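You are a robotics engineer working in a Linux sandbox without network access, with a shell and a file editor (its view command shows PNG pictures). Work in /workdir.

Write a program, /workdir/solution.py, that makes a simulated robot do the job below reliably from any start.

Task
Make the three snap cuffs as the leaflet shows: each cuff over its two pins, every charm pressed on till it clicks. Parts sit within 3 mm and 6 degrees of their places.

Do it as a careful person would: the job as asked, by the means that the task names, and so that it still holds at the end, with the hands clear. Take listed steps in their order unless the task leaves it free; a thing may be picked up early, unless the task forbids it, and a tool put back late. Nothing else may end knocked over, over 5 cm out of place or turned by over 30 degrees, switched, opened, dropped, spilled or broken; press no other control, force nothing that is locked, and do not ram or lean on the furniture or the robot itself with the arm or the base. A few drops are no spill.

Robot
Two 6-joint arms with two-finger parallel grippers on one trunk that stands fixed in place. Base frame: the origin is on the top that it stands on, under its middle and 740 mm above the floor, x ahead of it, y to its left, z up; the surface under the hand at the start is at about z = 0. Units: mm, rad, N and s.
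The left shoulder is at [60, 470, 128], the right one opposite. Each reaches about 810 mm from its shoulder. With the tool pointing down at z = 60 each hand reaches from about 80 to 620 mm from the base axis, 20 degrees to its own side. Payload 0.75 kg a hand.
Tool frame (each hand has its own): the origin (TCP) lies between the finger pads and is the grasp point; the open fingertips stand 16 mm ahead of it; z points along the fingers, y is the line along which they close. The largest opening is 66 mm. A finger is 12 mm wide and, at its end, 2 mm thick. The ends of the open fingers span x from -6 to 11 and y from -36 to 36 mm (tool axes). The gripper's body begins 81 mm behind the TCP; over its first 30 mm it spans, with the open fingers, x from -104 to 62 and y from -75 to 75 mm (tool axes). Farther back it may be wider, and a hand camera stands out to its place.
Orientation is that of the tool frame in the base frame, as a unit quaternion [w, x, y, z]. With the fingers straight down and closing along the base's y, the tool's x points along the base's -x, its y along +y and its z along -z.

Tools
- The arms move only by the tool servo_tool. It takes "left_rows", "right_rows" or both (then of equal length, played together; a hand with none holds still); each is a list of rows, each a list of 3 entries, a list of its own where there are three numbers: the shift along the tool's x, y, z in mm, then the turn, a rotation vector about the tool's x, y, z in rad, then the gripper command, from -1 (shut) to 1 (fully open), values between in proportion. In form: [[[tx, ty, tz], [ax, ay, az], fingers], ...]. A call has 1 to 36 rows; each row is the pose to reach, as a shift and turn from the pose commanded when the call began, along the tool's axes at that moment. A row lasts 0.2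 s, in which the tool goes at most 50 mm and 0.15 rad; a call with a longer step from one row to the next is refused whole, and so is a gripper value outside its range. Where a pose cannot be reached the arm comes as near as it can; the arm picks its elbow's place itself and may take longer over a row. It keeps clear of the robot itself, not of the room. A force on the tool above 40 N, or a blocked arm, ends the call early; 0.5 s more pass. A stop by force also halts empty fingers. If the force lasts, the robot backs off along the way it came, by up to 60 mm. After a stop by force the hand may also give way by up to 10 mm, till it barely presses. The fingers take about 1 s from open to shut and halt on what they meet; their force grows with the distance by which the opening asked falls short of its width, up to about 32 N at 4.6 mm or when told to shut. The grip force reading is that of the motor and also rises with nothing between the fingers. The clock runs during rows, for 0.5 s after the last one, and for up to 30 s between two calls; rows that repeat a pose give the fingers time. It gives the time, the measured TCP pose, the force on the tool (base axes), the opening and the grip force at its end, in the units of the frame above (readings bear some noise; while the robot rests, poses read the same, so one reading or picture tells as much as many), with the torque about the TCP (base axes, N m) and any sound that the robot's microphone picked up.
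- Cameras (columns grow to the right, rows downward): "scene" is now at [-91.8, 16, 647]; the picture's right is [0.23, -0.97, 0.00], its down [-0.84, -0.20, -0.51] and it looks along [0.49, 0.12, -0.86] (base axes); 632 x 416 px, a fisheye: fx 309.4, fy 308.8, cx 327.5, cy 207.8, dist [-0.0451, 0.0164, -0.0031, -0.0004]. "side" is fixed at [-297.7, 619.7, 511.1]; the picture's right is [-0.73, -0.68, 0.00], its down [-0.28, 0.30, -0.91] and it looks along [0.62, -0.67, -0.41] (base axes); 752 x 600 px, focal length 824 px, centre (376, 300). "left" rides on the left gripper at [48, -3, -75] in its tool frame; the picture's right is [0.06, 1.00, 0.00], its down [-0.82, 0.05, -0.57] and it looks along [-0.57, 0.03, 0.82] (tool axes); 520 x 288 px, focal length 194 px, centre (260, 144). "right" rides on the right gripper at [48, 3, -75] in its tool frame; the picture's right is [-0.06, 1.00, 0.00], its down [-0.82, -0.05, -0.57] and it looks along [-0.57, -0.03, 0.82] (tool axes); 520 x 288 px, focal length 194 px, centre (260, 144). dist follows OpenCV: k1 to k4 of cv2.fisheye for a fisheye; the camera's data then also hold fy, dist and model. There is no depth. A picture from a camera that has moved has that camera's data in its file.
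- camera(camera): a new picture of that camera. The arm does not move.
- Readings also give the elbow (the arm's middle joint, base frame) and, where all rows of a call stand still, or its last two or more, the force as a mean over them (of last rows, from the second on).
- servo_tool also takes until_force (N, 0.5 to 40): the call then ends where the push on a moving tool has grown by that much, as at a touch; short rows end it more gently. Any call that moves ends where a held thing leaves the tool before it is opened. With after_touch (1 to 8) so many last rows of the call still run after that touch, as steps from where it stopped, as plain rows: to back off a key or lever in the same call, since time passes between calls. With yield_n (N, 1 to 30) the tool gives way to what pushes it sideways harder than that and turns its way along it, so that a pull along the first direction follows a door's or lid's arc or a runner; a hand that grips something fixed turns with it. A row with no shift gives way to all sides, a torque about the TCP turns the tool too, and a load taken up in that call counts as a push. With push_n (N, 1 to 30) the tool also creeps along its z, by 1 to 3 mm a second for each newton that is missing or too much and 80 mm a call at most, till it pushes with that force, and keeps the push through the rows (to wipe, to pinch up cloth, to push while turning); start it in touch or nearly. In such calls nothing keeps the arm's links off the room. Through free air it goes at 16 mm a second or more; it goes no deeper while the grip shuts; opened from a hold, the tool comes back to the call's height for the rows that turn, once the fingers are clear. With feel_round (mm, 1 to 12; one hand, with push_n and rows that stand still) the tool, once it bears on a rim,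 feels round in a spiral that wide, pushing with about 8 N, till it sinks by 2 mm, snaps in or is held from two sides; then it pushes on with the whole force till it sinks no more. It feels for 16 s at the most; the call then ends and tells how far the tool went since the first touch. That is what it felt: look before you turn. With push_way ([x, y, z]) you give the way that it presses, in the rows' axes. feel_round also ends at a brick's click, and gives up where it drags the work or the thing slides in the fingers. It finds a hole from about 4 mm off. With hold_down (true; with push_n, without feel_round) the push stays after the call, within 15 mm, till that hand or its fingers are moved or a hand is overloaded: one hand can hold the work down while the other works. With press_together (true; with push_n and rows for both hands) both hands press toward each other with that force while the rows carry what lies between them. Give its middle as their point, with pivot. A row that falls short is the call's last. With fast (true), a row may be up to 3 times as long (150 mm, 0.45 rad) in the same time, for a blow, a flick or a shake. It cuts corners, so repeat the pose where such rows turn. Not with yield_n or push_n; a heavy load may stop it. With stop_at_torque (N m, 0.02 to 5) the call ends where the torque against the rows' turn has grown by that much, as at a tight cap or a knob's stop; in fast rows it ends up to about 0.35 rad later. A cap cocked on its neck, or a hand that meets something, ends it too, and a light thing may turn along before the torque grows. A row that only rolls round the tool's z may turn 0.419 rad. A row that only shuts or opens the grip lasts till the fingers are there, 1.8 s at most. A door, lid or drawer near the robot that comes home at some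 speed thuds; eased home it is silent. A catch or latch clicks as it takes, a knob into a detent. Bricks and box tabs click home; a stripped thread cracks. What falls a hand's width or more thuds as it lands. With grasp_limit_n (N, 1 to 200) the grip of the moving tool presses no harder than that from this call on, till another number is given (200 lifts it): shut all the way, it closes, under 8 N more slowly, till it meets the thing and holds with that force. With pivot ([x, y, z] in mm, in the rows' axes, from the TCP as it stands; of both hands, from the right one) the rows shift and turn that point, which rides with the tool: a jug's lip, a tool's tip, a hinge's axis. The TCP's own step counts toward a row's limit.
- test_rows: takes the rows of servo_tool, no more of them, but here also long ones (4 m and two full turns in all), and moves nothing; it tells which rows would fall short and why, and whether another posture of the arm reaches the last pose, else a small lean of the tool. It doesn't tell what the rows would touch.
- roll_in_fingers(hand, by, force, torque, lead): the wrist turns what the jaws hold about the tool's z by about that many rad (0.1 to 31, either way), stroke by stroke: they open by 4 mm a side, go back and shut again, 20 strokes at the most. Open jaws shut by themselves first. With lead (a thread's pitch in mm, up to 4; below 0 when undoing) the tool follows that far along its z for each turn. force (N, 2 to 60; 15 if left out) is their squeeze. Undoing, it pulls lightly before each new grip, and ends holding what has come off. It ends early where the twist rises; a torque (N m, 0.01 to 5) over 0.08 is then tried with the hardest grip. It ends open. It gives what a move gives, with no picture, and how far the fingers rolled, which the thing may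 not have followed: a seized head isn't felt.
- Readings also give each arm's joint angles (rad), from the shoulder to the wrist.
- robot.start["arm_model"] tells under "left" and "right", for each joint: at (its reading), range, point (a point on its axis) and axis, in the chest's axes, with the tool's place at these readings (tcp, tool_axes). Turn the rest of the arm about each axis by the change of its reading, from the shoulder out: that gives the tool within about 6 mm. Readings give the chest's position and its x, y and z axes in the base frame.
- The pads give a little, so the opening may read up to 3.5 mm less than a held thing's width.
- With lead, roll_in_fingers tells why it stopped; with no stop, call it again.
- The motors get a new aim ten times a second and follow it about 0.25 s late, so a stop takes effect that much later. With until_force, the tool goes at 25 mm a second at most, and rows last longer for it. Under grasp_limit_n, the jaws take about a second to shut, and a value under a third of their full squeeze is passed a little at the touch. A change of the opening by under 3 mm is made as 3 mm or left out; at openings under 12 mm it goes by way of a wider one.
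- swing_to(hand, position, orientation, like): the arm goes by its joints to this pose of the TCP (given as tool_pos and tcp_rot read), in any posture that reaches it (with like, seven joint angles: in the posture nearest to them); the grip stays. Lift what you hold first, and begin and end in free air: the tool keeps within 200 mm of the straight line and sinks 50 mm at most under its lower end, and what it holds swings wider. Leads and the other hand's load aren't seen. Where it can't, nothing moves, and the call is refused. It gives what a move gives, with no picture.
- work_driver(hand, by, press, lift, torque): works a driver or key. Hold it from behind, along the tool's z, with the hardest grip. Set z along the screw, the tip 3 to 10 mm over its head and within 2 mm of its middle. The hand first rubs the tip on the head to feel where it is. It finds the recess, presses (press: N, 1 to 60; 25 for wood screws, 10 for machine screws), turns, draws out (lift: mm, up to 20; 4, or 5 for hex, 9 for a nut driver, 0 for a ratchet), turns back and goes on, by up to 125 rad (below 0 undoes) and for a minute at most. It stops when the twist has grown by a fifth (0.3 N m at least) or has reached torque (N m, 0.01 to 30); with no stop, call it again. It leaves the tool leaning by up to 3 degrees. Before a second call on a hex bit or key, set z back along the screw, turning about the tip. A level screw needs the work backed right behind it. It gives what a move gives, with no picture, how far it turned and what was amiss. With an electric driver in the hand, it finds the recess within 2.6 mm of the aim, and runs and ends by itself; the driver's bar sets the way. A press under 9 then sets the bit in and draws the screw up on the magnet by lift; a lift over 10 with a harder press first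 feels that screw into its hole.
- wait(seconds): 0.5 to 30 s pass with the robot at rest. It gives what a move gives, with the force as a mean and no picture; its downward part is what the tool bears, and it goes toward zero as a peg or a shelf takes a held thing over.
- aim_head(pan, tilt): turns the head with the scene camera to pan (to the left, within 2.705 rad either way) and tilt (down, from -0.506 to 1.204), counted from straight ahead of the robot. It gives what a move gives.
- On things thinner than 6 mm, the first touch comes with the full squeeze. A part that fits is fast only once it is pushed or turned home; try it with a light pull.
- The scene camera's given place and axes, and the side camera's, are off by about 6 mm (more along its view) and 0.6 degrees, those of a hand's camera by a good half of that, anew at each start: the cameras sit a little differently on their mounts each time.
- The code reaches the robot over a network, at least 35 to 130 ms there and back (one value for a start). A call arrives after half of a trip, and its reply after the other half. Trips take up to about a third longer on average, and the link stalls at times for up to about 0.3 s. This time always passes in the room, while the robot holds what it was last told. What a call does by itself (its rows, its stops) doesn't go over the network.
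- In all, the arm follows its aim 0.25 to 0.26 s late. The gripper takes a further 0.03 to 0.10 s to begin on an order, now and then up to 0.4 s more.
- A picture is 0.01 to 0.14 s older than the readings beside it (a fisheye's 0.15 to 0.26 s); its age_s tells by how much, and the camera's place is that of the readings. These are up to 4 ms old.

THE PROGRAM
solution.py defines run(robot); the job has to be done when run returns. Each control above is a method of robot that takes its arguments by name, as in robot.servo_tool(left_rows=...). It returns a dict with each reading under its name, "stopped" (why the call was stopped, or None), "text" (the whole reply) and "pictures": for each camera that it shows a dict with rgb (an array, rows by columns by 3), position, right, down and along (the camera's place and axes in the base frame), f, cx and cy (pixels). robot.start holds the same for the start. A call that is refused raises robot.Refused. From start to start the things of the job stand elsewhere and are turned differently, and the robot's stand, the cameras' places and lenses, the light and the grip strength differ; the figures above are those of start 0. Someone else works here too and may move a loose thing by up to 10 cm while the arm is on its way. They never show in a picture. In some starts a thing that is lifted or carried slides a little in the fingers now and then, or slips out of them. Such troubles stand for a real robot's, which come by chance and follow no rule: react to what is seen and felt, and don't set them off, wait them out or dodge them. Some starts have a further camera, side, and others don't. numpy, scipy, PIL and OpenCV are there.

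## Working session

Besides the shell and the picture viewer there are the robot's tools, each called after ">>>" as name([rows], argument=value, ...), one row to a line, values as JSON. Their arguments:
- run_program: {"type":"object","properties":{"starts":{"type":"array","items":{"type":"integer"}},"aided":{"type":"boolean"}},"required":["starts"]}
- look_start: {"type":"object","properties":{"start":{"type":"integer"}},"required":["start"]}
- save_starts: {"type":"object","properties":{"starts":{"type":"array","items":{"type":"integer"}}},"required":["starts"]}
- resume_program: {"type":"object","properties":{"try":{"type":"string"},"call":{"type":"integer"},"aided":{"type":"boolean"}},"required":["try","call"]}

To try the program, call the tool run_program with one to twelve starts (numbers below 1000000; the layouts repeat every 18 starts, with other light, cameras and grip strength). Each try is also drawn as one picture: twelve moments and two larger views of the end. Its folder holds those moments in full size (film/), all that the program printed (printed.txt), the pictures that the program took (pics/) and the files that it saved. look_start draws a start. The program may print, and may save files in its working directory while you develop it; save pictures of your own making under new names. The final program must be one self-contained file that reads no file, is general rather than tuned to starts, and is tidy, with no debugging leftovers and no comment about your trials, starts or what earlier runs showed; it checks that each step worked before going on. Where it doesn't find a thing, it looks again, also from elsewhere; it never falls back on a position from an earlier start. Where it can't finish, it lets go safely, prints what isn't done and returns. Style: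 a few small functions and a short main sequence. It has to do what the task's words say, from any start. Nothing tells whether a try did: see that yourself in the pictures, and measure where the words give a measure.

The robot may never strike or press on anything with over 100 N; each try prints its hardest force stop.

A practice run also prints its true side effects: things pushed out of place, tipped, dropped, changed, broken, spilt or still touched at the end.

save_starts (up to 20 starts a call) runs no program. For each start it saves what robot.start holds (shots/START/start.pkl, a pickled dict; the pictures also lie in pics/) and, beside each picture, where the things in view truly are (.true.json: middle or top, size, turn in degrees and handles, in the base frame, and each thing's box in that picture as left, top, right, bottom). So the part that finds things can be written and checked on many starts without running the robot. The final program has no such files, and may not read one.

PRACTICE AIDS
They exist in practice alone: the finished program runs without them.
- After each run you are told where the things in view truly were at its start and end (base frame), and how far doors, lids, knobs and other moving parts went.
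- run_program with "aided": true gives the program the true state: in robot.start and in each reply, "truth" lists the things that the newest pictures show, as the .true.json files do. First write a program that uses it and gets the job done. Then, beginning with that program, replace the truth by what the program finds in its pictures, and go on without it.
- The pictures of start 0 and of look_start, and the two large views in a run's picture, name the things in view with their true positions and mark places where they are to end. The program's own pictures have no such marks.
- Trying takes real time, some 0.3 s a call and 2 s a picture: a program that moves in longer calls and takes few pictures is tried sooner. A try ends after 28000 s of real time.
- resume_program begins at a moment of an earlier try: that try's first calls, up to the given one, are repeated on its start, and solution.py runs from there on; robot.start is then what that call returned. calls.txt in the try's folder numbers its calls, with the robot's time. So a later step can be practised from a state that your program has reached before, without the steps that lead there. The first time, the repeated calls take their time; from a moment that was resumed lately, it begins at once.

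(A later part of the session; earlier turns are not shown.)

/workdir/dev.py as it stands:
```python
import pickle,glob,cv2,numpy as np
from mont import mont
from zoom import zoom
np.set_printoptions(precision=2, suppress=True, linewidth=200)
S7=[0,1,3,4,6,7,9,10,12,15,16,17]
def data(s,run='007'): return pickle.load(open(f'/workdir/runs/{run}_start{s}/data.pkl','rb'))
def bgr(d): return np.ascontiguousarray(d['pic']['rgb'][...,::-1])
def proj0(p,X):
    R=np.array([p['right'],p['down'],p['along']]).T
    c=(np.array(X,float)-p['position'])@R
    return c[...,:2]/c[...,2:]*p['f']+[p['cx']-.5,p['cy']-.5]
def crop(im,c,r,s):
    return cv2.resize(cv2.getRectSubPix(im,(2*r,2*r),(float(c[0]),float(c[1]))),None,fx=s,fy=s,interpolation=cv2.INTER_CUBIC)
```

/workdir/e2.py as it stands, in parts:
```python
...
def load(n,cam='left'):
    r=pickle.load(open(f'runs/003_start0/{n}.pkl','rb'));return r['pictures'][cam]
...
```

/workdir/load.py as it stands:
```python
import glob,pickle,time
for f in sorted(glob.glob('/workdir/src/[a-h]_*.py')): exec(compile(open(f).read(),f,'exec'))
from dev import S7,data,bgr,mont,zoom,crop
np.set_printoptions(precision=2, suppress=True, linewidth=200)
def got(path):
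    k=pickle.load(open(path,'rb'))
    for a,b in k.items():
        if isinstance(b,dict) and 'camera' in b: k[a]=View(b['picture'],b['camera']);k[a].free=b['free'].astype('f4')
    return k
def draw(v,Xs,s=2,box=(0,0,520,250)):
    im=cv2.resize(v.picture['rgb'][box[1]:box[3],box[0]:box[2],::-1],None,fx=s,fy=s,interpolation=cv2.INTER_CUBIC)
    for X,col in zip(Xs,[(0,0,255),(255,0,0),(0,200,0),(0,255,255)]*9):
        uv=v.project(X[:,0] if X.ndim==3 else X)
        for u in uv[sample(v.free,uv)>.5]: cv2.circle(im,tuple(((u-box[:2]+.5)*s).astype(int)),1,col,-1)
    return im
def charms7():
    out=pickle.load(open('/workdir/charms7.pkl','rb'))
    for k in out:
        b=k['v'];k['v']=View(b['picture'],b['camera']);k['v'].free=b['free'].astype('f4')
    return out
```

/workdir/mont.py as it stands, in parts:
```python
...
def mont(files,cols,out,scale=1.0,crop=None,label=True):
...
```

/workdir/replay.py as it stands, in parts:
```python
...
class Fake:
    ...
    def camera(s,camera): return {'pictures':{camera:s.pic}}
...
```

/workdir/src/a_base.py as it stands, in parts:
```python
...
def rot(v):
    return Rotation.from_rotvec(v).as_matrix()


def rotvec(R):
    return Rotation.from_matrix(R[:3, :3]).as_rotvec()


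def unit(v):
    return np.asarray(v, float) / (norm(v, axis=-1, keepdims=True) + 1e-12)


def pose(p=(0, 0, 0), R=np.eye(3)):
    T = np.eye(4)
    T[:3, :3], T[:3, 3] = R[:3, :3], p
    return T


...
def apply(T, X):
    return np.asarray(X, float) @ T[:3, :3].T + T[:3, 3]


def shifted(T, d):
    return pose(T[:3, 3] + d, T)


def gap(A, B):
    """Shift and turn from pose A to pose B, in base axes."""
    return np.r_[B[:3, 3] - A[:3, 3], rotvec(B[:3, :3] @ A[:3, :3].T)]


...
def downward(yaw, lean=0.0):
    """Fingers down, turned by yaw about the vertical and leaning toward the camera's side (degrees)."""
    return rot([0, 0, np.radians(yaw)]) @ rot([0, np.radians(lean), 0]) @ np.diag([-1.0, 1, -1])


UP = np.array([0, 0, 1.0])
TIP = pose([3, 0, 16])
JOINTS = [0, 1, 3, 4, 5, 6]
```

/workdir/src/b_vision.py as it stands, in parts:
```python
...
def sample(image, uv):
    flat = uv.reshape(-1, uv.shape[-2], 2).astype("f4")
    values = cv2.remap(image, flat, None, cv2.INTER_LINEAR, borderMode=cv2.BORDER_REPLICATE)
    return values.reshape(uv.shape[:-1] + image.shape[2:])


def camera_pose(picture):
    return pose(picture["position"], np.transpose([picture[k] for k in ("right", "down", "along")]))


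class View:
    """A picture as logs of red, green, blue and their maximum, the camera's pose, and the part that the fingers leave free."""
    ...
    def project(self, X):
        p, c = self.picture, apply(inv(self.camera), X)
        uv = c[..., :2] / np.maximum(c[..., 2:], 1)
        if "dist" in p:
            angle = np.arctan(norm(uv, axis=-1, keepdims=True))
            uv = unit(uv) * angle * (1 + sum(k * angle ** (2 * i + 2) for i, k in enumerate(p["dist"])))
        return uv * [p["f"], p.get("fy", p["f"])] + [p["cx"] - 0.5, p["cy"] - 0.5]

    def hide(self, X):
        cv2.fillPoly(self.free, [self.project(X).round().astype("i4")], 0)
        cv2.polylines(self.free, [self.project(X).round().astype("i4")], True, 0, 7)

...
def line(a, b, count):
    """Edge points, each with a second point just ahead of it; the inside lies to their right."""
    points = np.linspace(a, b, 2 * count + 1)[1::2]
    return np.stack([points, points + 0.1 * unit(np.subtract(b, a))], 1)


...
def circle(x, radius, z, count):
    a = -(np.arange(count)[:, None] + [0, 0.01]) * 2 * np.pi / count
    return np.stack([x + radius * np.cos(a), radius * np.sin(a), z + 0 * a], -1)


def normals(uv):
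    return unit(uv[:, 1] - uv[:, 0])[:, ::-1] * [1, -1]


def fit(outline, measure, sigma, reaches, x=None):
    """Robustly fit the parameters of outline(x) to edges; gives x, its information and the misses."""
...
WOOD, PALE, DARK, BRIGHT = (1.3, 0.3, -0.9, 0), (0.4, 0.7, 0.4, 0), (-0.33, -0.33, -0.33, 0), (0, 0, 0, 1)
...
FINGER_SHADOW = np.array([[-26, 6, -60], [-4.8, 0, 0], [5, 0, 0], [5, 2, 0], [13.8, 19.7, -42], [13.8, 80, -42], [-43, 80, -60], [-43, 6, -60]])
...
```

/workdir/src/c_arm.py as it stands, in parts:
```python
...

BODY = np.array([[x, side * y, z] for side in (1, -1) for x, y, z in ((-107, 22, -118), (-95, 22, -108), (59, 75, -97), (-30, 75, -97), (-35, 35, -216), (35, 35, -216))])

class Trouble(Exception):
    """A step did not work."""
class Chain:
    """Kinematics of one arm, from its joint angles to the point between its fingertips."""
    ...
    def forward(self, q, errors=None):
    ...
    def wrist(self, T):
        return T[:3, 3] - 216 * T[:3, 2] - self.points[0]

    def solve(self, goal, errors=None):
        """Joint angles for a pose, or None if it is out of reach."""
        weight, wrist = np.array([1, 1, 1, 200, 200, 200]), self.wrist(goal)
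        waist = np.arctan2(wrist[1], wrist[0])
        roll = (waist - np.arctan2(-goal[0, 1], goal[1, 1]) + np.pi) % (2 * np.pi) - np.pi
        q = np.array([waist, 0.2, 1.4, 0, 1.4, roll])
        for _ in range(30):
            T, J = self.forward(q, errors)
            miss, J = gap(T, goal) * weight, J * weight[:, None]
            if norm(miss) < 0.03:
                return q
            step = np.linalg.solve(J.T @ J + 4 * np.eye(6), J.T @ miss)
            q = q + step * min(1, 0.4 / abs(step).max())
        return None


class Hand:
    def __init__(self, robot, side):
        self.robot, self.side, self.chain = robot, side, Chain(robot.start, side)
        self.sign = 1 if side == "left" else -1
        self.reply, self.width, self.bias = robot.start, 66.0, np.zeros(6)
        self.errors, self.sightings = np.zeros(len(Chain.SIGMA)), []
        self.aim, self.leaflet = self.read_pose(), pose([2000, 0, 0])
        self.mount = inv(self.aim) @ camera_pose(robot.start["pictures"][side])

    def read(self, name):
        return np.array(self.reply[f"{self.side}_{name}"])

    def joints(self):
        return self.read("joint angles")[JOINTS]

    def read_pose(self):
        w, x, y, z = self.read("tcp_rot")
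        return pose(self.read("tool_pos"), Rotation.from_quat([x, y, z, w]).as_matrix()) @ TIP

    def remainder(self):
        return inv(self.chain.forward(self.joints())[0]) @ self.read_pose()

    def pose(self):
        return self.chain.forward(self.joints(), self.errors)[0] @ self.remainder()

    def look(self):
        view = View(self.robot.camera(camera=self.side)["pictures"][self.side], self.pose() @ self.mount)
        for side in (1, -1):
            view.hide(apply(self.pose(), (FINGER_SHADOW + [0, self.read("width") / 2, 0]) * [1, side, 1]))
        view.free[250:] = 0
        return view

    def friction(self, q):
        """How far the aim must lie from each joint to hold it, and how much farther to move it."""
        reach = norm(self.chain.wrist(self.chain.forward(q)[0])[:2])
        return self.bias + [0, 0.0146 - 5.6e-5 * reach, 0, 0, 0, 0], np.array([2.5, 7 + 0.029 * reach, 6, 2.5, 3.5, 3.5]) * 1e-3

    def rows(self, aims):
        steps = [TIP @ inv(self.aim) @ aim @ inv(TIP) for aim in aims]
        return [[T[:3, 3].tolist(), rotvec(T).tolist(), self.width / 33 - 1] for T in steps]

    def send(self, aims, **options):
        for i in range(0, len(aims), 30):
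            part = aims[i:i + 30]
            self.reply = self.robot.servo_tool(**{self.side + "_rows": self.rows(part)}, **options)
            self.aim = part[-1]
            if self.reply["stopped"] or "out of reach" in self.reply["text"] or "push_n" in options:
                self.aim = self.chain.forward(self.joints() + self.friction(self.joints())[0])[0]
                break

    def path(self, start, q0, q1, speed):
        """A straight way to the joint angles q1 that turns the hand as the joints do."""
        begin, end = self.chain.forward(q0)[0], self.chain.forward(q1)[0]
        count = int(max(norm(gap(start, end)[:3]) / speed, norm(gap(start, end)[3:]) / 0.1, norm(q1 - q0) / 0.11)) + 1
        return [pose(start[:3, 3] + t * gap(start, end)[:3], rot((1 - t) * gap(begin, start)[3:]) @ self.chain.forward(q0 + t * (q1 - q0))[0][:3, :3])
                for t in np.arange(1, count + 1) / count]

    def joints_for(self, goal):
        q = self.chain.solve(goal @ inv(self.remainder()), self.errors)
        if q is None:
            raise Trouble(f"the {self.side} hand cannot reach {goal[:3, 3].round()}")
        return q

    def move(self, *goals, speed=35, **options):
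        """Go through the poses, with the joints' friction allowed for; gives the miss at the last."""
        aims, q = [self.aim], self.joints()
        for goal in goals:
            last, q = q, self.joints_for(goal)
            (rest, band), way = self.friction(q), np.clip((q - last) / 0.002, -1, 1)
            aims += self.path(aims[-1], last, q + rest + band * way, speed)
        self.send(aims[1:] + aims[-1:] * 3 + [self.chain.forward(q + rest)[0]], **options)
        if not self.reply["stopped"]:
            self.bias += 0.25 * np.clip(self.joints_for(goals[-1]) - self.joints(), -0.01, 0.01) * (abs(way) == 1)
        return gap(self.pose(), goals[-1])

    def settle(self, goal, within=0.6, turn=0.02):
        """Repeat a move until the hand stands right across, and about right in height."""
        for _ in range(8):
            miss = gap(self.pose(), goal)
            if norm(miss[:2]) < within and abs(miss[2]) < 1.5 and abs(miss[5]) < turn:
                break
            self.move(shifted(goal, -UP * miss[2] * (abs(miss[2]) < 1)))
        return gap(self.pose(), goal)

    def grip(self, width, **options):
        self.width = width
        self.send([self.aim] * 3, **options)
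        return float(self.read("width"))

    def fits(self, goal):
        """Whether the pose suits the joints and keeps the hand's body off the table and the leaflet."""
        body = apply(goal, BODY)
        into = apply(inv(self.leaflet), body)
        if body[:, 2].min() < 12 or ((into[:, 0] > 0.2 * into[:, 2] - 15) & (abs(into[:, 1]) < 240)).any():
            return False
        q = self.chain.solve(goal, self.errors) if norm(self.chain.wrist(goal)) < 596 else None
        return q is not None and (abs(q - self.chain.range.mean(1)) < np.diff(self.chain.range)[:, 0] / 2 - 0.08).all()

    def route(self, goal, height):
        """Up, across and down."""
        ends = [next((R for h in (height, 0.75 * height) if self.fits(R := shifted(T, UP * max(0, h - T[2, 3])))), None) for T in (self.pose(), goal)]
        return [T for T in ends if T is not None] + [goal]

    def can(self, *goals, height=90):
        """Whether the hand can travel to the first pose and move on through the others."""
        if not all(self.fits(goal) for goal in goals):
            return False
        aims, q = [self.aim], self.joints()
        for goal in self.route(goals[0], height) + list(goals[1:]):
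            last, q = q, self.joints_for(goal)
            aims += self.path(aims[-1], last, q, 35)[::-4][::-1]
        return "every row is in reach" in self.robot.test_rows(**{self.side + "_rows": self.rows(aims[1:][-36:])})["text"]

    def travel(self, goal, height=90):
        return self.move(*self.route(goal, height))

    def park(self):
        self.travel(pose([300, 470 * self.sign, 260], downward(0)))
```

View /workdir/v/a.png

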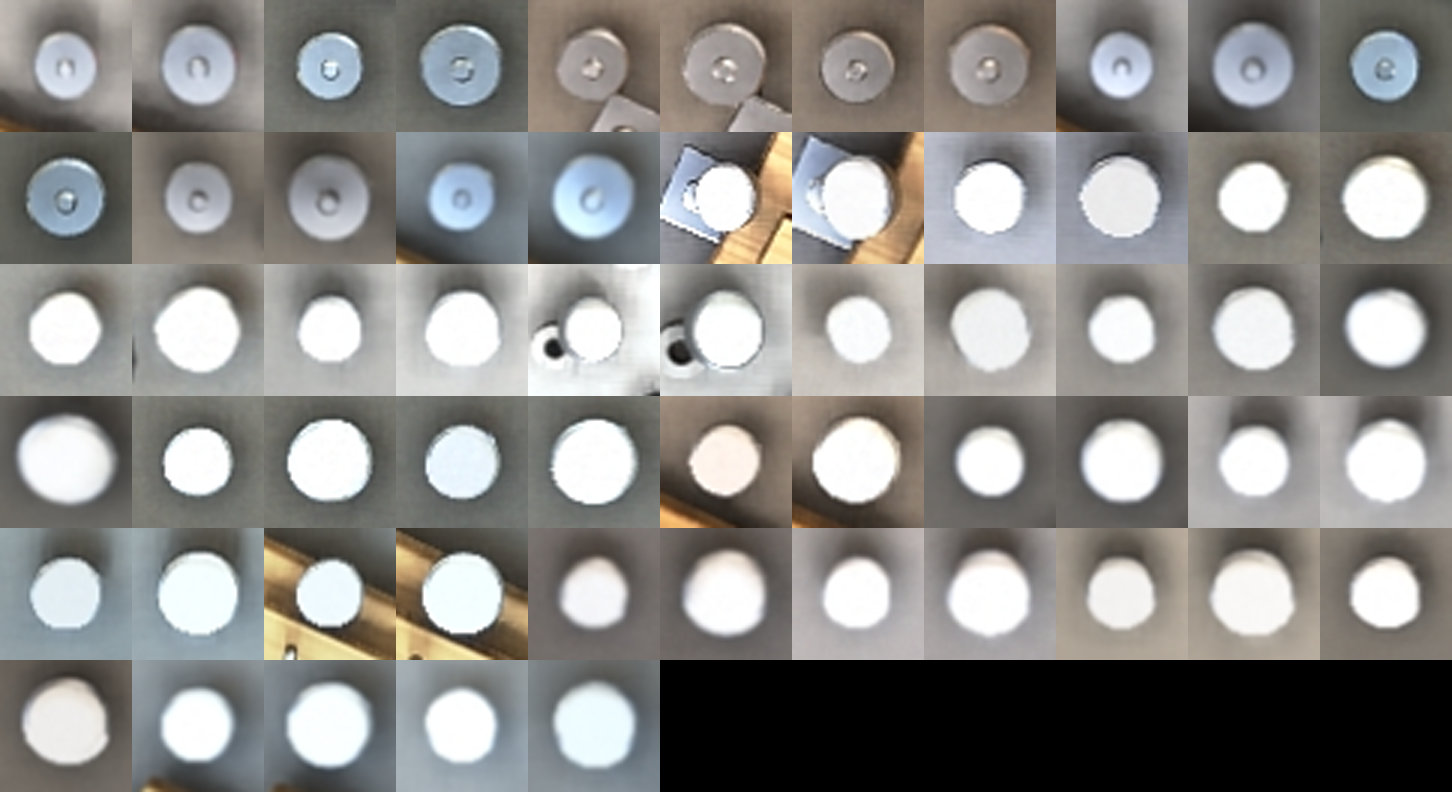

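```bash
cd /workdir; cat > t.py <<'E'
from load import *
D=pickle.load(open('runs/019_start4/log.pkl','rb'))
for side in ('right','left'):
  ch=Chain(D['start'],side);n=0
  for e in D['log']:
    if e['side']!=side: continue
    r=e['r'];q=np.array(r[side+'_joint angles'])[JOINTS];qa=ch.solve(e['aim']@inv(e['rem']));n+=1
    if n<30 and qa is not None: print(side[0],e['pose'][:3,3].round(),((q-qa)*1000).round(),(e['bias']*1000).round(),'%.0f'%norm(ch.wrist(e['pose'])[:2]),e['rem'][:3,3].round(1),'OUT' if 'out of' in r['text'] else '')
E
python t.py
```

```text
r [ 301. -470.  258.] [-12.   6.   1.  12.  -2. -15.] [0. 0. 0. 0. 0. 0.] 243 [-0.   0.1  0.1] 
r [ 303. -117.  145.] [-1. -4.  6. -3. -3.  2.] [0. 0. 0. 0. 0. 0.] 457 [ 0.1 -0.1 -0.4] 
r [ 304. -117.  145.] [-1. -3.  4. -3. -2.  2.] [0. 0. 0. 0. 0. 0.] 457 [ 0.3  0.  -0. ] 
r [ 304. -117.  145.] [-0. -2.  3. -3. -2.  2.] [0. 0. 0. 0. 0. 0.] 457 [ 0.1  0.  -0.2] 
r [ 304. -117.  145.] [-0. -2.  2. -3. -2.  2.] [0. 0. 0. 0. 0. 0.] 457 [-0.   0.  -0.1] 
r [338. -56. 114.] [ 3.  6.  2. -6. -2. -1.] [0. 0. 0. 0. 0. 0.] 534 [-0.4 -0.2 -0.5] 
r [ 299. -115.   73.] [  3.  20. -11.  -6.   7.   7.] [0. 0. 0. 0. 0. 0.] 430 [-0.4 -0.  -0.4] 
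r [265.  -6. 121.] [ -1.  23. -16.  -6.   6.   2.] [0. 0. 0. 0. 0. 0.] 559 [0.5 0.7 0.1] 
r [274.  23.  73.] [-2. 22. -4. -3.  0. -3.] [ 0. -1.  2.  1. -1. -0.] 539 [ 0.2 -0.3 -0.7] 
r [308. -24.  73.] [  3.  22. -12.  -7.   7.   9.] [ 0. -1.  2.  1. -1. -0.] 456 [-0.5  0.4 -0.4] 
r [328. -37. 112.] [-0. 10. -0. -1.  5.  4.] [ 0. -1.  2.  1. -1. -0.] 513 [-0.3  0.  -0.3] 
r [ 299. -470.  255.] [-10.   3.  13.  12.  -6.  -9.] [ 0. -1.  2.  1. -1. -0.] 242 [ 0.1  0.1 -0.4] 
r [183. -98.  54.] [ 2.  8. -1. -9.  0.  2.] [ 0. -1.  2.  1. -1. -0.] 365 [-0.1  0.2 -0.5] 
r [179. -92.  55.] [-0.  7. -4. -3.  2. -2.] [ 0. -2.  2.  4. -1. -1.] 368 [-0.2  0.3 -0.4] OUT
r [ 207. -145.   46.] [ 7. 16. -7. -8.  2. 15.] [ 3.  1. -0.  4.  2.  2.] 330 [-0.2 -0.2 -0.2] 
r [181. -98.  23.] [  3.  23.  -6. -10.   3.  12.] [ 0. -2.  1.  5.  1. -1.] 367 [ 0.2 -0.3  0. ] 
r [182. -97.  13.] [  3.  22. -10.  -9.   6.   8.] [-1. -4.  2.  6.  1. -3.] 368 [-0.1 -0.2 -0. ] 
r [181. -96.  13.] [ 5. 21. -8. -9. -1. 10.] [-2. -7.  4.  7. -1. -3.] 367 [-0.   0.5 -0. ] 
r [182. -98.  14.] [  3.  23. -12.  -5.   6.   7.] [-3. -9.  5.  8. -1. -5.] 367 [ 0.2 -0.2  0. ] 
r [183. -97.  15.] [  2.  22. -12. -10.   4.  13.] [ -2. -11.   7.   6.  -1.  -5.] 366 [-0.1  0.  -0.2] 
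r [182. -97.  14.] [  2.  20. -10.  -6.   1.   4.] [ -2. -12.   8.   8.  -1.  -5.] 365 [-0.3  0.1  0.2] 
r [183. -97.   3.] [  2.  24. -16. -10.   7.  11.] [ -2. -13.   8.   7.  -1.  -5.] 367 [-0.1  0.5 -0.1] 
r [183. -97.   3.] [  2.  24. -15. -12.   6.  13.] [ -2. -14.  10.   8.  -2.  -7.] 366 [-0.2  0.2 -0. ] 
r [182. -97.  43.] [  3.  24. -14.  -5.   4.   5.] [ -2. -14.  10.   8.  -2.  -7.] 367 [-0.2  0.3 -0.3] 
r [361.   7.  56.] [  5.  31. -11.  -6.   7.   7.] [ -2. -15.  11.   7.  -3.  -6.] 528 [-0.3 -0.1 -0.5] 
r [355.  -4.  36.] [  3.  29. -19.  -7.  12.  11.] [ -2. -15.  11.   7.  -4.  -6.] 514 [-0.5  0.3 -0.8] 
r [354.  -5.  34.] [  3.  29. -16.  -7.  10.   5.] [ -2. -15.  12.   7.  -6.  -6.] 513 [-0.1  0.3  0.4] 
r [355.  -4.  30.] [  3.  22. -15.  -6.   9.   8.] [ -2. -15.  12.   7.  -6.  -6.] 512 [0.1 0.3 0. ] 
r [356.  -3.  30.] [  3.  18. -18.  -7.  11.   7.] [ -2. -13.  12.   7.  -6.  -6.] 512 [-0.5  0.4 -0.7] 
l [300. 470. 257.] [-13.   3.   8.  15.  -6. -12.] [0. 0. 0. 0. 0. 0.] 241 [-0.1 -0.3 -0.1] 
l [301. 287. 198.] [  -0.    3.   -0.   -0.   -0. 6283.] [0. 0. 0. 0. 0. 0.] 320 [ 0.  -0.1 -0.2] OUT
l [301. 287. 199.] [   0.    4.   -2.   -0.    1. 6283.] [ 2.  2. -2. -2.  2.  2.] 320 [-0.1 -0.3  0.2] 
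l [301. 286. 199.] [   2.    4.   -3.   -1.   -2. 6285.] [ 2.  2. -2. -2.  2.  2.] 320 [-0.  -0.4 -0.6] 
l [301. 286. 199.] [   2.    4.   -4.   -1.   -0. 6285.] [ 2.  2. -2. -2.  2.  2.] 321 [ 0.  -0.4 -0.4] 
l [340.  41. 109.] [  0.  41. -47.  -3.  22.  -2.] [ 2.  2. -2. -2.  2.  2.] 550 [-0.  -0.  -0.7] 
l [301. 101.  69.] [ -0.  35. -22.  -5.   7.   1.] [ 2.  0.  0. -1.  0.  3.] 443 [-0.   0.4 -0.1] 
l [267.  -9. 111.] [  -2.   87. -106.    3.   46.   22.] [ 2.  0.  0. -1.  0.  3.] 576 [ 0.1  0.3 -0. ] 
l [275. -39.  69.] [ -2.  47. -36.  -3.  15.  -3.] [ 2. -2.  2. -2. -2.  0.] 554 [-0.3 -0.2 -0. ] 
l [309.  12.  68.] [  0.  36. -18.  -5.   5.  -2.] [ 2. -2.  2. -2. -2.  0.] 468 [-0.2 -0.  -0.6] 
l [324.  17.  95.] [  -1.   15.    0.    1.    1. 6284.] [ 2. -2.  2. -2. -2.  0.] 505 [-0.3  0.3  0.2] OUT
l [330. 174.  68.] [ 4. 27.  1. -1. -7. 10.] [ 4.  0.  0. -4.  0.  3.] 403 [ 0.3  0.1 -0.1] 
l [326. 176.  33.] [-1. 28.  2.  1. -5.  6.] [ 4. -2. -0. -4.  1.  3.] 400 [-0.1  0.1  0.3] 
l [325. 175.  34.] [-1. 31. -0.  3. -3. -0.] [ 4. -5. -0. -4.  2.  1.] 400 [ 0.3 -0.1  0. ] 
l [326. 175.  35.] [ 1. 31. -1.  1. -3.  2.] [ 3. -8. -0. -3.  2.  0.] 400 [-0.1 -0.3  0. ] 
l [325. 175.  35.] [ 1. 33.  2.  1. -7.  2.] [  3. -10.  -0.  -3.   2.   0.] 399 [-0.4 -0.1 -0.5] 
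l [326. 174.  36.] [ 2. 32. -0.  1. -8.  5.] [  2. -12.  -0.  -3.   2.  -1.] 399 [-0.  -0.1 -0.3] 
l [326. 175.  38.] [ 2. 27.  1.  1. -8.  2.] [  1. -15.  -0.  -2.   3.  -2.] 398 [ 0.  -0.   0.1] 
l [326. 175.  39.] [ 1. 31. -1.  4. -2.  1.] [  0. -17.  -0.  -2.   4.  -1.] 399 [-0.3 -0.1 -0.2] 
l [327. 176.  39.] [-1. 31. -2.  0. -1.  6.] [  0. -18.  -0.  -2.   3.  -1.] 398 [0.2 0.5 0.2] 
l [326. 174.  15.] [ 1. 28.  1.  1. -5.  7.] [  0. -20.  -0.  -1.   3.  -1.] 399 [-0.2 -0.1 -0.6] 
l [327. 174.  15.] [ 0. 29. -1.  1. -4.  5.] [  0. -20.  -0.  -1.   4.  -3.] 399 [ 0.3  0.  -0.3] 
l [327. 173.  58.] [ 1. 33. -2.  0. -4.  5.] [  0. -20.  -0.  -1.   4.  -3.] 400 [ 0.1 -0.6 -0.4] 
l [354.  -5.  43.] [-1. 41. -6. -0.  6.  0.] [  0. -22.   0.  -1.   4.  -3.] 560 [ 0.1  0.1 -0.1] 
l [354.  -6.  31.] [-1. 39. -5. -1.  1.  5.] [  1. -23.   2.  -1.   2.  -3.] 558 [-0.2 -0.  -0.4] 
l [355.  -6.  31.] [ 0. 38. -1. -4. -5.  9.] [  1. -22.   3.  -0.   1.  -3.] 558 [-0.2 -0.1 -0.4] 
l [353.  -7.  34.] [-0. 35. -5. -0.  2.  7.] [  1. -22.   3.   1.   1.  -4.] 558 [ 0.2  0.1 -0.5] 
l [354.  -6.  30.] [-1. 36.  0.  0. -3.  3.] [  1. -22.   4.   1.  -0.  -4.] 558 [ 0.5 -0.2  0.8] 
l [355.  -8.  27.] [ -1.  30. -17.  -1.  14.   1.] [  1. -22.   4.   1.   0.  -4.] 558 [-0.3 -0.1 -0.2] 
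```

```bash
cd /workdir; cat > t.py <<'E'
from load import *
D=pickle.load(open('runs/019_start4/log.pkl','rb'))
for side,sg in (('left',1),('right',-1)):
  ch=Chain(D['start'],side);print(ch.zero,ch.range.T)
  for x,y,z,yaw,lean in ((-5, 110, 140, -90, 10), (30, 50, 110, -50, 10), (-10, 110, 75, -90, 0), (-45, 0, 120, 0, 30),(-35, -30, 75, 25, 10), (0, 20, 75, -60, -15), (20, 30, 110, -150, 20),(0,470,260,0,0)):
    t=time.time();print(side,ch.solve(pose([308+x,-7+y*sg,z],downward(yaw*sg,lean))),'%.3f'%(time.time()-t))
n=0
for e in D['log']:
    if e['side']=='left':
        n+=1
        if n<12: print(e['r']['left_joint angles'],e['r']["left joints allow a turn about the tool's z of"],e['r']['text'][:60].replace('\n',' '))
E
python t.py
```

```text
[0.91 0.35 1.13 0.   1.68 0.91] [[-3.05 -1.82  0.03 -3.05 -1.83 -3.05]
 [ 3.05  1.22  3.11  3.05  2.2   3.05]]
left [ 1.03  0.42  1.24 -0.09  1.63  5.75] 0.003
left [0.98 0.76 0.75 0.02 1.81 0.11] 0.002
left [ 1.    0.34  1.57 -0.    1.23  5.71] 0.003
left [0.99 0.91 0.53 0.47 1.97 1.12] 0.002
left [1.1  0.76 0.86 0.18 1.52 1.53] 0.002
left [ 1.08  0.44  1.44 -0.01  1.    0.03] 0.002
left [ 1.18  0.64  1.01 -0.35  1.55  4.86] 0.002
left [ 0.03 -0.34  1.76  0.    1.72  0.03] 0.001
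[ 0.68  0.04  1.41 -0.    1.71  0.68] [[-3.05 -1.82  0.03 -3.05 -1.83 -3.05]
 [ 3.05  1.22  3.11  3.05  2.2   3.05]]
right [ 1.02  0.37  1.31 -0.09  1.61 -0.55] 0.001
right [0.97 0.7  0.87 0.02 1.75 0.1 ] 0.001
right [ 0.98  0.31  1.62 -0.    1.21 -0.59] 0.001
right [0.98 0.82 0.7  0.45 1.9  1.06] 0.001
right [1.09 0.7  0.98 0.18 1.47 1.51] 0.001
right [ 1.06  0.4   1.5  -0.    0.98  0.02] 0.001
right [ 1.17  0.58  1.1  -0.35  1.5  -1.42] 0.001
right [-0.03 -0.34  1.76  0.    1.72 -0.03] 0.001
[-0.014, -0.368, 0.0, 1.794, 0.016, 1.723, -0.014] [2.967, -2.967] clock: 4.8 left_tool_pos: [303.2, 469.9, 273.0] left_tcp_rot
[0.66, -0.138, 0.0, 1.775, -0.017, 1.587, 3.058] [6.109, 0.0] clock: 65.8 left_tool_pos: [299.6, 288.3, 214.6] left_tcp_ro
[0.661, -0.138, 0.0, 1.773, -0.017, 1.587, 3.058] [6.109, 0.0] clock: 67.0 left_tool_pos: [299.8, 288.0, 214.8] left_tcp_ro
[0.663, -0.136, 0.0, 1.773, -0.017, 1.585, 3.06] [6.109, 0.0] clock: 68.9 left_tool_pos: [300.0, 287.2, 215.0] left_tcp_ro
[0.663, -0.136, 0.0, 1.772, -0.017, 1.587, 3.06] [6.109, 0.0] clock: 71.9 left_tool_pos: [299.9, 287.3, 215.1] left_tcp_ro
[0.986, 0.784, 0.0, 0.714, 0.014, 1.822, 0.113] [3.142, -2.793] clock: 80.8 left_tool_pos: [343.7, 36.5, 124.3] left_tcp_rot
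[1.012, 0.375, 0.0, 1.539, -0.01, 1.236, -0.524] [2.443, -3.491] clock: 85.5 left_tool_pos: [298.6, 92.5, 84.8] left_tcp_rot:
[0.998, 0.984, 0.0, 0.414, 0.473, 2.007, 1.183] [4.189, -1.745] clock: 92.0 left_tool_pos: [274.1, -13.9, 122.9] left_tcp_ro
[1.108, 0.798, 0.0, 0.82, 0.171, 1.536, 1.567] [4.538, -1.396] clock: 95.4 left_tool_pos: [277.2, -40.7, 83.8] left_tcp_rot
[1.087, 0.456, 0.0, 1.435, -0.019, 0.988, 0.08] [3.142, -2.967] clock: 100.9 left_tool_pos: [305.7, 9.0, 84.5] left_tcp_rot:
[1.138, 0.552, 0.0, 1.178, -0.22, 1.333, 3.056] [6.109, 0.0] clock: 107.7 left_tool_pos: [316.4, 15.2, 109.9] left_tcp_ro
```

```bash
cd /workdir; cp -r src src_old1; python - <<'E'
s=open('src/c_arm.py').read()
s=s.replace('''        waist = np.arctan2(wrist[1], wrist[0])
        roll = (waist - np.arctan2(-goal[0, 1], goal[1, 1]) + np.pi) % (2 * np.pi) - np.pi
        q = np.array([waist, 0.2, 1.4, 0, 1.4, roll])
''','''        waist, way = np.arctan2(wrist[1], wrist[0]), np.sign(self.axes[0, 2])
        q = np.array([way * waist, 0.2, 1.4, 0, 1.4, way * wrapped(waist - np.arctan2(-goal[0, 1], goal[1, 1]))])
''').replace('''            if norm(miss) < 0.03:
                return q
''','''            if norm(miss) < 0.03:
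                return wrapped(q)
''')
a=s.index('class Hand:')
s=s[:a]+'''class Hand:
    """One arm. Poses are those of the point between its fingertips, on the map of the table."""

    def __init__(self, robot, side, table):
        self.robot, self.side, self.table, self.chain = robot, side, table, Chain(robot.start, side)
        self.sign = 1 if side == "left" else -1
        self.reply, self.width, self.clicked, self.parked = robot.start, 66.0, False, False
        self.errors, self.sightings = np.zeros(len(Chain.SIGMA)), []
        self.aim, self.doubt = self.read_pose(), 10.0
        self.mount = inv(self.aim) @ camera_pose(robot.start["pictures"][side])

    def read(self, name):
        return np.array(self.reply[f"{self.side}_{name}"])

    def joints(self):
        return self.read("joint angles")[JOINTS]

    def read_pose(self):
        w, x, y, z = self.read("tcp_rot")
        return pose(self.read("tool_pos"), Rotation.from_quat([x, y, z, w]).as_matrix()) @ TIP

    def remainder(self):
        return inv(self.chain.forward(self.joints())[0]) @ self.read_pose()

    def pose(self):
        return self.chain.forward(self.joints(), self.errors)[0] @ self.remainder()

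    def bearing(self, point):
        """The yaw, in degrees, at which the hand points away from its shoulder."""
        x, y, _ = point - self.chain.points[0]
        return np.degrees(np.arctan2(y, x))

    def look(self):
        view = View(self.robot.camera(camera=self.side)["pictures"][self.side], self.pose() @ self.mount)
        for side in (1, -1):
            view.hide(apply(self.pose(), (FINGER_SHADOW + [0, self.read("width") / 2, 0]) * [1, side, 1]))
        view.free[250:] = 0
        return view

    def friction(self, q):
        """How far the aim must lie from each joint to hold it, and how much farther to move it."""
        reach = norm(self.chain.wrist(self.chain.forward(q)[0])[:2])
        return np.array([0, 0.0146 - 5.6e-5 * reach, 0, 0, 0, 0]), np.array([2.5, 7 + 0.029 * reach, 6, 2.5, 3.5, 3.5]) * 1e-3

    def rows(self, aims):
        steps = [TIP @ inv(self.aim) @ aim @ inv(TIP) for aim in aims]
        return [[T[:3, 3].tolist(), rotvec(T).tolist(), self.width / 33 - 1] for T in steps]

    def send(self, aims, **options):
        """Play the aims; tells whether all were played."""
        self.parked = False
        for i in range(0, len(aims), 36):
            self.reply = self.robot.servo_tool(**{self.side + "_rows": self.rows(aims[i:i + 36])}, **options)
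            self.aim = aims[i:i + 36][-1]
            self.clicked |= any(line.startswith("heard") and "snap" in line for line in self.reply["text"].splitlines())
            if self.reply["stopped"] or "out of reach" in self.reply["text"]:
                self.aim, self.doubt = self.chain.forward(self.joints() + self.friction(self.joints())[0])[0], 10.0
                return False
        return True

    def path(self, start, q0, q1, speed):
        """A straight way to the joint angles q1 that turns the hand as the joints do."""
        begin, end = self.chain.forward(q0)[0], self.chain.forward(q1)[0]
        count = int(max(norm(gap(start, end)[:3]) / speed, norm(gap(start, end)[3:]) / 0.1, norm(q1 - q0) / 0.11)) + 1
        return [pose(start[:3, 3] + t * gap(start, end)[:3], rot((1 - t) * gap(begin, start)[3:]) @ self.chain.forward(q0 + t * (q1 - q0))[0][:3, :3])
                for t in np.arange(1, count + 1) / count]

    def joints_for(self, goal):
        q = self.chain.solve(goal @ inv(self.remainder()), self.errors)
        if q is None:
            raise Trouble(f"the {self.side} hand cannot reach {goal[:3, 3].round()}")
        return q

    def move(self, *goals, speed=35, touching=False):
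        """Go through the poses, with the joints' friction allowed for; gives the miss at the last."""
        aims, q, start = [self.aim], self.joints(), self.pose()
        for goal in goals:
            last, q = q, self.joints_for(goal)
            (rest, band), way = self.friction(q), np.clip((q - last) / 0.002, -1, 1)
            aims += self.path(aims[-1], last, q + rest + band * way, speed)
        if self.send(aims[1:] + aims[-1:] * 3 + [self.chain.forward(q + rest)[0]]) and not touching:
            # The commanded pose cannot be read, so each free move refines the estimate of it.
            self.doubt += 0.06 + (norm(gap(start, goals[-1])[:3]) / 300) ** 2
            self.doubt /= 1 + self.doubt
            self.aim = self.chain.forward(q + rest + self.doubt * (self.joints() - q) * (abs(way) == 1))[0]
        return gap(self.pose(), goals[-1])

    def settle(self, goal, within=0.6, level=1.5, turn=0.02):
        """Repeat a move until the hand stands right across, in height and in yaw."""
        for _ in range(8):
            miss = gap(self.pose(), goal)
            if norm(miss[:2]) < within and abs(miss[2]) < level and abs(miss[5]) < turn:
                break
            self.move(shifted(goal, -UP * miss[2] * (abs(miss[2]) < 0.7 * level)))
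        return gap(self.pose(), goal)

    def grip(self, width):
        self.width = width
        self.send([self.aim] * 3)
        return float(self.read("width"))

    def lift(self, height, speed=15):
        self.move(shifted(self.pose(), UP * height), speed=speed)

    def fits(self, goal):
        """Whether the pose suits the joints and keeps the hand's body clear."""
        if norm(self.chain.wrist(goal)) > 590 or not self.table.clear(apply(goal, BODY)):
            return False
        q = self.chain.solve(goal, self.errors)
        return q is not None and (abs(q - self.chain.range.mean(1)) < np.diff(self.chain.range)[:, 0] / 2 - 0.08).all()

    def plan(self, *goals, height=65):
        """A way up, across and down to the first pose from which the others can be reached, or None."""
        if not all(self.fits(goal) for goal in goals):
            return None
        up, down = (shifted(T, UP * max(0, height - T[2, 3])) for T in (self.pose(), goals[0]))
        hub = [280, 220 * self.sign, height + 20]
        for way in ([up, down], [up, pose(hub, up), pose(hub, down), down]):
            if all(self.chain.solve(T, self.errors) is not None for T in way) and self.in_reach(way + list(goals)):
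                return way + [goals[0]]
        return None

    def in_reach(self, goals):
        aims, q = [self.aim], self.joints()
        for goal in goals:
            last, q = q, self.joints_for(goal)
            aims += self.path(aims[-1], last, q, 35)[::-3][::-1]
        return "every row is in reach" in self.robot.test_rows(**{self.side + "_rows": self.rows(aims[1:][-36:])})["text"]

    def travel(self, *goals, height=65):
        """Go to the first pose if all can be reached."""
        way = self.plan(*goals, height=height)
        return way is not None and norm(self.move(*way)[:3]) < 25

    def park(self):
        if not self.parked:
            goal = pose([300, 470 * self.sign, 260], downward(0))
            if not self.travel(goal, height=90):
                self.move(shifted(self.pose(), UP * 40), goal)
            self.parked = True
'''
s=s.replace('''BODY = np.array([[x, side * y, z] for side in (1, -1) for x, y, z in ((-107, 22, -118), (-95, 22, -108), (59, 75, -97), (-30, 75, -97), (-35, 35, -216), (35, 35, -216))])''',
'''BODY = np.array([[x, side * y, z] for side in (1, 0, -1) for x, y, z in
                 ((-107, 22, -118), (-95, 22, -108), (59, 75, -97), (-30, 75, -97), (-35, 35, -216), (35, 35, -216))])''')
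open('src/c_arm.py','w').write(s)
s=open('src/a_base.py').read()
s=s.replace('''def pose(p=''','''def wrapped(angle):
    return (angle + np.pi) % (2 * np.pi) - np.pi


def pose(p=''')
open('src/a_base.py','w').write(s)
s=open('src/b_vision.py').read()
s+='''
    def tones(self, blur):
        """Colours in which shadows count for less."""
        light = self.image.mean(-1, keepdims=True)
        return cv2.GaussianBlur(0.6 * light + 1.5 * (self.image - light), (0, 0), blur)

    def blobs(self, least):
        """Places where a patch of a charm's size differs from all that is around it."""
        core, around = self.tones(1.8), self.tones(1)
        steps = circle(0, 8, 0, 12)[:, 0, :2].round().astype(int)
        score = np.sort([norm(core - np.roll(around, step, (0, 1)), axis=-1) for step in steps], 0)[:4].mean(0)
        peak = (score == cv2.dilate(score, np.ones((11, 11)))) & (score > least)
        return np.c_[self.x[peak], self.y[peak], np.full(peak.sum(), 12.0)]

    def clutter(self):
        """How far the surroundings of each cell are from bare table."""
        tones = self.tones(1.5)
        edges = norm(np.concatenate(np.gradient(tones, axis=(0, 1)), -1), axis=-1)
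        return cv2.dilate(edges + 0.05 * norm(tones, axis=-1), cv2.getStructuringElement(cv2.MORPH_ELLIPSE, (35, 35)))
'''
open('src/b_vision.py','w').write(s)
E
cat > src/e_charmvision.py <<'E'


# ---------------------------------------------------------------- seeing charms
# A charm's frame lies in the middle of the bright face that it turns upward, with z out of that face.

RIM = 9.5
TILTS = [UP] + [rot(a * UP) @ rot([0, 0.5, 0]) @ UP for a in np.arange(8) * np.pi / 4]
HUES = {"red": (2, -1, -1), "yellow": (1.1, 0.9, -2), "green": (-1.3, 2, -0.7), "teal": (-2, 1, 1), "purple": (0.3, -2, 1.7)}


def facing(point, axis):
    turn = np.cross(UP, axis)
    return pose(point, rot(unit(turn) * np.arctan2(norm(turn), axis[2])))


def spot(view, point, reach, least=0.6):
    """Middles of the rims within reach of a point, taken to be at its height; the nearest comes first."""
    steps = np.arange(-reach, reach + 0.1, 1.0)
    grid = np.stack(np.meshgrid(steps, steps, [0]), -1)[:, :, 0] + point
    score = np.zeros(grid.shape[:2], "f4")
    for axis in TILTS:
        ring = apply(facing([0, 0, 0], axis), circle(0, RIM, 0, 24))
        uv = view.project(grid[:, :, None] + ring[:, 0])
        contrast = np.clip(view.contrast(uv, normals(view.project(ring + point)), BRIGHT), -0.15, 0.25)
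        score = np.maximum(score, (contrast * sample(view.free, uv)).mean(-1) / 0.25).astype("f4")
    score = cv2.GaussianBlur(score, (0, 0), 0.5) * 1e-3 + score
    peaks = grid[(score == cv2.dilate(score, np.ones((21, 21)))) & (score > least)]
    return sorted(peaks, key=lambda p: norm(p - point))


def fit_rim(views, points, sigma_z, sigma_tilt=0.5):
    """Pose of a rim from views in which it was spotted at these points, and the share of edges that agree."""
    ring, count = circle(0, 1, 0, 36), len(views)
    rays = [unit(p - view.camera[:3, 3]) for view, p in zip(views, points)]
    across = [np.eye(3) - np.outer(r, r) for r in rays] + [np.outer(UP, UP) / sigma_z ** 2]
    middle = np.linalg.solve(sum(across), sum(a @ p for a, p in zip(across, list(points) + [points[-1]])))
    tint = np.tile(BRIGHT, (len(ring), 1))
    sigma = np.r_[10, 10, sigma_z, sigma_tilt, sigma_tilt, 0.3, np.full(2 * count, 0.7)]

    def outline(x):
        rim = apply(pose(middle + x[:3], rot([x[3], x[4], 0])), ring * (RIM + x[5]))
        return np.concatenate([view.project(rim) + shift for view, shift in zip(views, x[6:].reshape(-1, 2))])

    def measure(uv, normal, reach):
        return np.hstack([view.edges(p, n, tint, reach) for view, p, n in zip(views, np.split(uv, count), np.split(normal, count))])

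    def attempt(axis):
        x = np.r_[0, 0, 0, np.cross(UP, axis)[:2], 0, np.ravel([v.project(p) - v.project(middle) for v, p in zip(views, points)])]
        x, _, agree = fit(outline, measure, sigma, (3, 2, 1.5, 1.5), x)
        uv = outline(x)
        offset, weight = measure(uv[:, 0], normals(uv), 1.5)
        return (weight / (1 + (offset / 0.5) ** 2)).mean(), x, agree.mean()

    _, x, share = max((attempt(axis) for axis in TILTS[:1] + TILTS[1::2] * (sigma_tilt > 0.1)), key=lambda a: a[0])
    return pose(middle + x[:3], rot([x[3], x[4], 0])), share


def looks(view, T):
    """The colour of a dome's most vivid part, and how uneven its middle is, as it is where a stud shows."""
    def patch(radii):
        points = np.concatenate([circle(0, r, 2, 16)[:, 0] for r in radii])
        return points, sample(view.image, view.project(apply(T, points)))[:, :3]

    colours = patch((2, 4, 5.5, 6.5))[1]
    hues = colours - colours.mean(1, keepdims=True)
    points, colours = patch((1, 2, 3, 4, 5))
    uneven = colours.mean(1) - points @ np.linalg.lstsq(points, colours.mean(1), rcond=None)[0]
    return np.r_[hues[np.argsort(norm(hues, axis=1))[-24:]].mean(0), uneven.std()]


def colour_of(views, T):
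    *hue, uneven = np.median([looks(view, T) for view in views], 0)
    if norm(hue) > 0.3:
        return max(HUES, key=lambda name: unit(HUES[name]) @ hue)
    return "upside down" if uneven > 0.025 else "white"


def crowding(views, places):
    """How unlike plain ground the two fingers' places look."""
    costs = []
    for view in views:
        colours = sample(view.image, view.project(places))[..., :3]
        light = colours.mean(-1, keepdims=True)
        tones = 0.6 * light + 1.5 * (colours - light)
        edges = sum(np.maximum(norm(np.diff(tones, axis=axis), axis=-1) - 0.04, 0).mean() for axis in (1, 2))
        costs.append(10 * edges + max(norm(tones[0].mean((0, 1)) - tones[1].mean((0, 1))) - 0.15, 0))
    return np.median(costs)


def finger_places(point, yaw):
    x, y = np.meshgrid(np.linspace(-6, 6, 9), np.linspace(12.5, 20, 6))
    return apply(pose(point, rot(np.radians(yaw) * UP)), [np.stack([x, side * y, 0 * x], -1) for side in (1, -1)])
E
cat > t.py <<'E'
from load import *
C=charms7();ims=[];F=[];t0=time.time();fp=[]
for c in C:
    if 'T' not in c: continue
    v,T=c['v'],c['T'];l=looks(v,T);F.append((c['lab'],norm(l[:3]),l[3],colour_of([v],T),c['s']))
    if norm(v.camera[:3,3]-T[:3,3])>125:
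        P=spot(v,T[:3,3]+[5,-5,0],35,.45)
        others=[np.array(k['t']['centre']) for k in C if k['s']==c['s']]
        for p in P:
            if min(norm((p-o)[:2]) for o in others)>8: fp.append((max(x for x in (.45,.5,.55,.6,.65,.7,.75,.8) if x==.45 or spot(v,p,2,x)),fit_rim([v],[p],3)[1],crop(v.picture['rgb'][...,::-1].copy(),v.project(p),22,3)))
        costs=[crowding([v],finger_places(T[:3,3]-UP*4.5,y)) for y in range(0,180,15)];y=15*np.argmin(costs)
        if max(costs)>.35:
            u=v.project(T[:3,3]).astype(int);im=draw(v,[finger_places(T[:3,3]-UP*4.5,y)[:,::5,::2].reshape(-1,3)],2,(u[0]-40,u[1]-40,u[0]+40,u[1]+40));cv2.putText(im,'%.2f %.2f'%(min(costs),max(costs)),(2,12),0,.45,(0,255,255));ims.append(im)
print(time.time()-t0)
for name in sorted({f[0] for f in F}):
    A=np.array([f[1:3] for f in F if f[0]==name]);print(name,len(A),A.min(0).round(3).tolist(),A.max(0).round(3).tolist(),[f[3:] for f in F if f[0]==name and f[3]!=name.replace('over','upside down')])
fp.sort(key=lambda a:-a[0]);print([(a[0],round(float(a[1]),2)) for a in fp[:22]],len(fp))
mont(ims+[a[2] for a in fp[:11]],10,'v/a.png')
E
python t.py
```

```text
Traceback (most recent call last):
  File "/workdir/t.py", line 13, in <module>
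    u=v.project(T[:3,3]).astype(int);im=draw(v,[finger_places(T[:3,3]-UP*4.5,y)[:,::5,::2].reshape(-1,3)],2,(u[0]-40,u[1]-40,u[0]+40,u[1]+40));cv2.putText(im,'%.2f %.2f'%(min(costs),max(costs)),(2,12),0,.45,(0,255,255));ims.append(im)
                                        ~~~~^^^^^^^^^^^^^^^^^^^^^^^^^^^^^^^^^^^^^^^^^^^^^^^^^^^^^^^^^^^^^^^^^^^^^^^^^^^^^^^^^^^^^^^^^^^^^^^^^^
  File "/workdir/load.py", line 11, in draw
    im=cv2.resize(v.picture['rgb'][box[1]:box[3],box[0]:box[2],::-1],None,fx=s,fy=s,interpolation=cv2.INTER_CUBIC)
cv2.error: OpenCV(4.12.0) /io/opencv/modules/imgproc/src/resize.cpp:4208: error: (-215:Assertion failed) !ssize.empty() in function 'resize'
```

View /workdir/v/a.png

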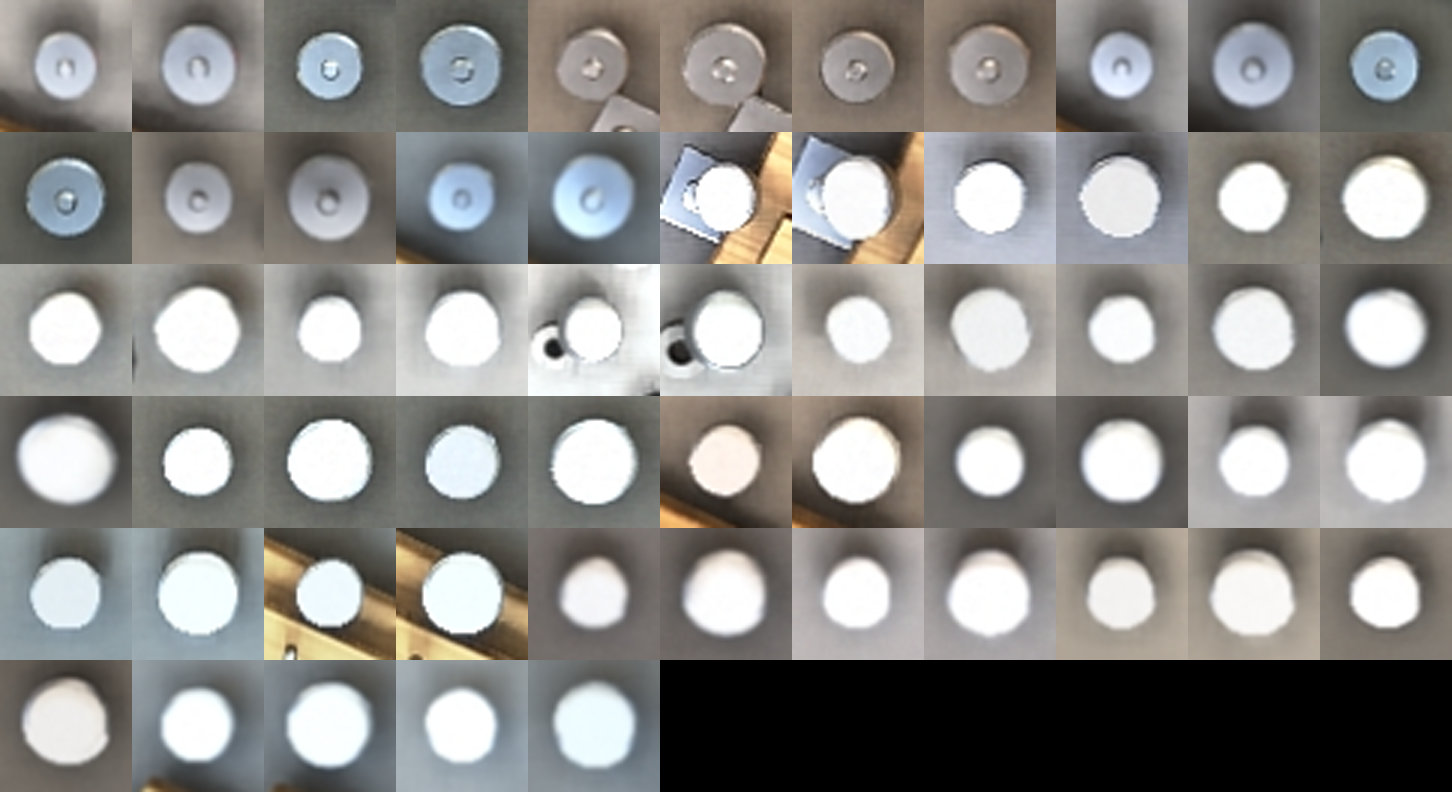

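```bash
cd /workdir; sed -i 's/u=v.project(T\[:3,3\]).astype(int)/u=np.maximum(v.project(T[:3,3]).astype(int),40)/' t.py; python t.py
```

```text
32.16395378112793
green 22 [0.476, 0.065] [0.633, 0.179] []
over 16 [0.045, 0.073] [0.208, 0.17] []
purple 40 [0.508, 0.048] [0.599, 0.107] []
red 42 [0.745, 0.071] [1.025, 0.164] []
teal 48 [0.779, 0.053] [1.081, 0.143] []
white 44 [0.0, 0.001] [0.055, 0.005] []
yellow 22 [0.497, 0.017] [0.98, 0.072] []
[(0.8, 0.81), (0.8, 0.53), (0.8, 0.67), (0.75, 0.53), (0.75, 0.58), (0.75, 0.56), (0.75, 0.64), (0.75, 0.64), (0.75, 0.44), (0.75, 0.53), (0.75, 0.44), (0.75, 0.5), (0.75, 0.56), (0.7, 0.44), (0.7, 0.44), (0.7, 0.61), (0.7, 0.42), (0.7, 0.53), (0.7, 0.53), (0.7, 0.53), (0.7, 0.53), (0.7, 0.58)] 112
```

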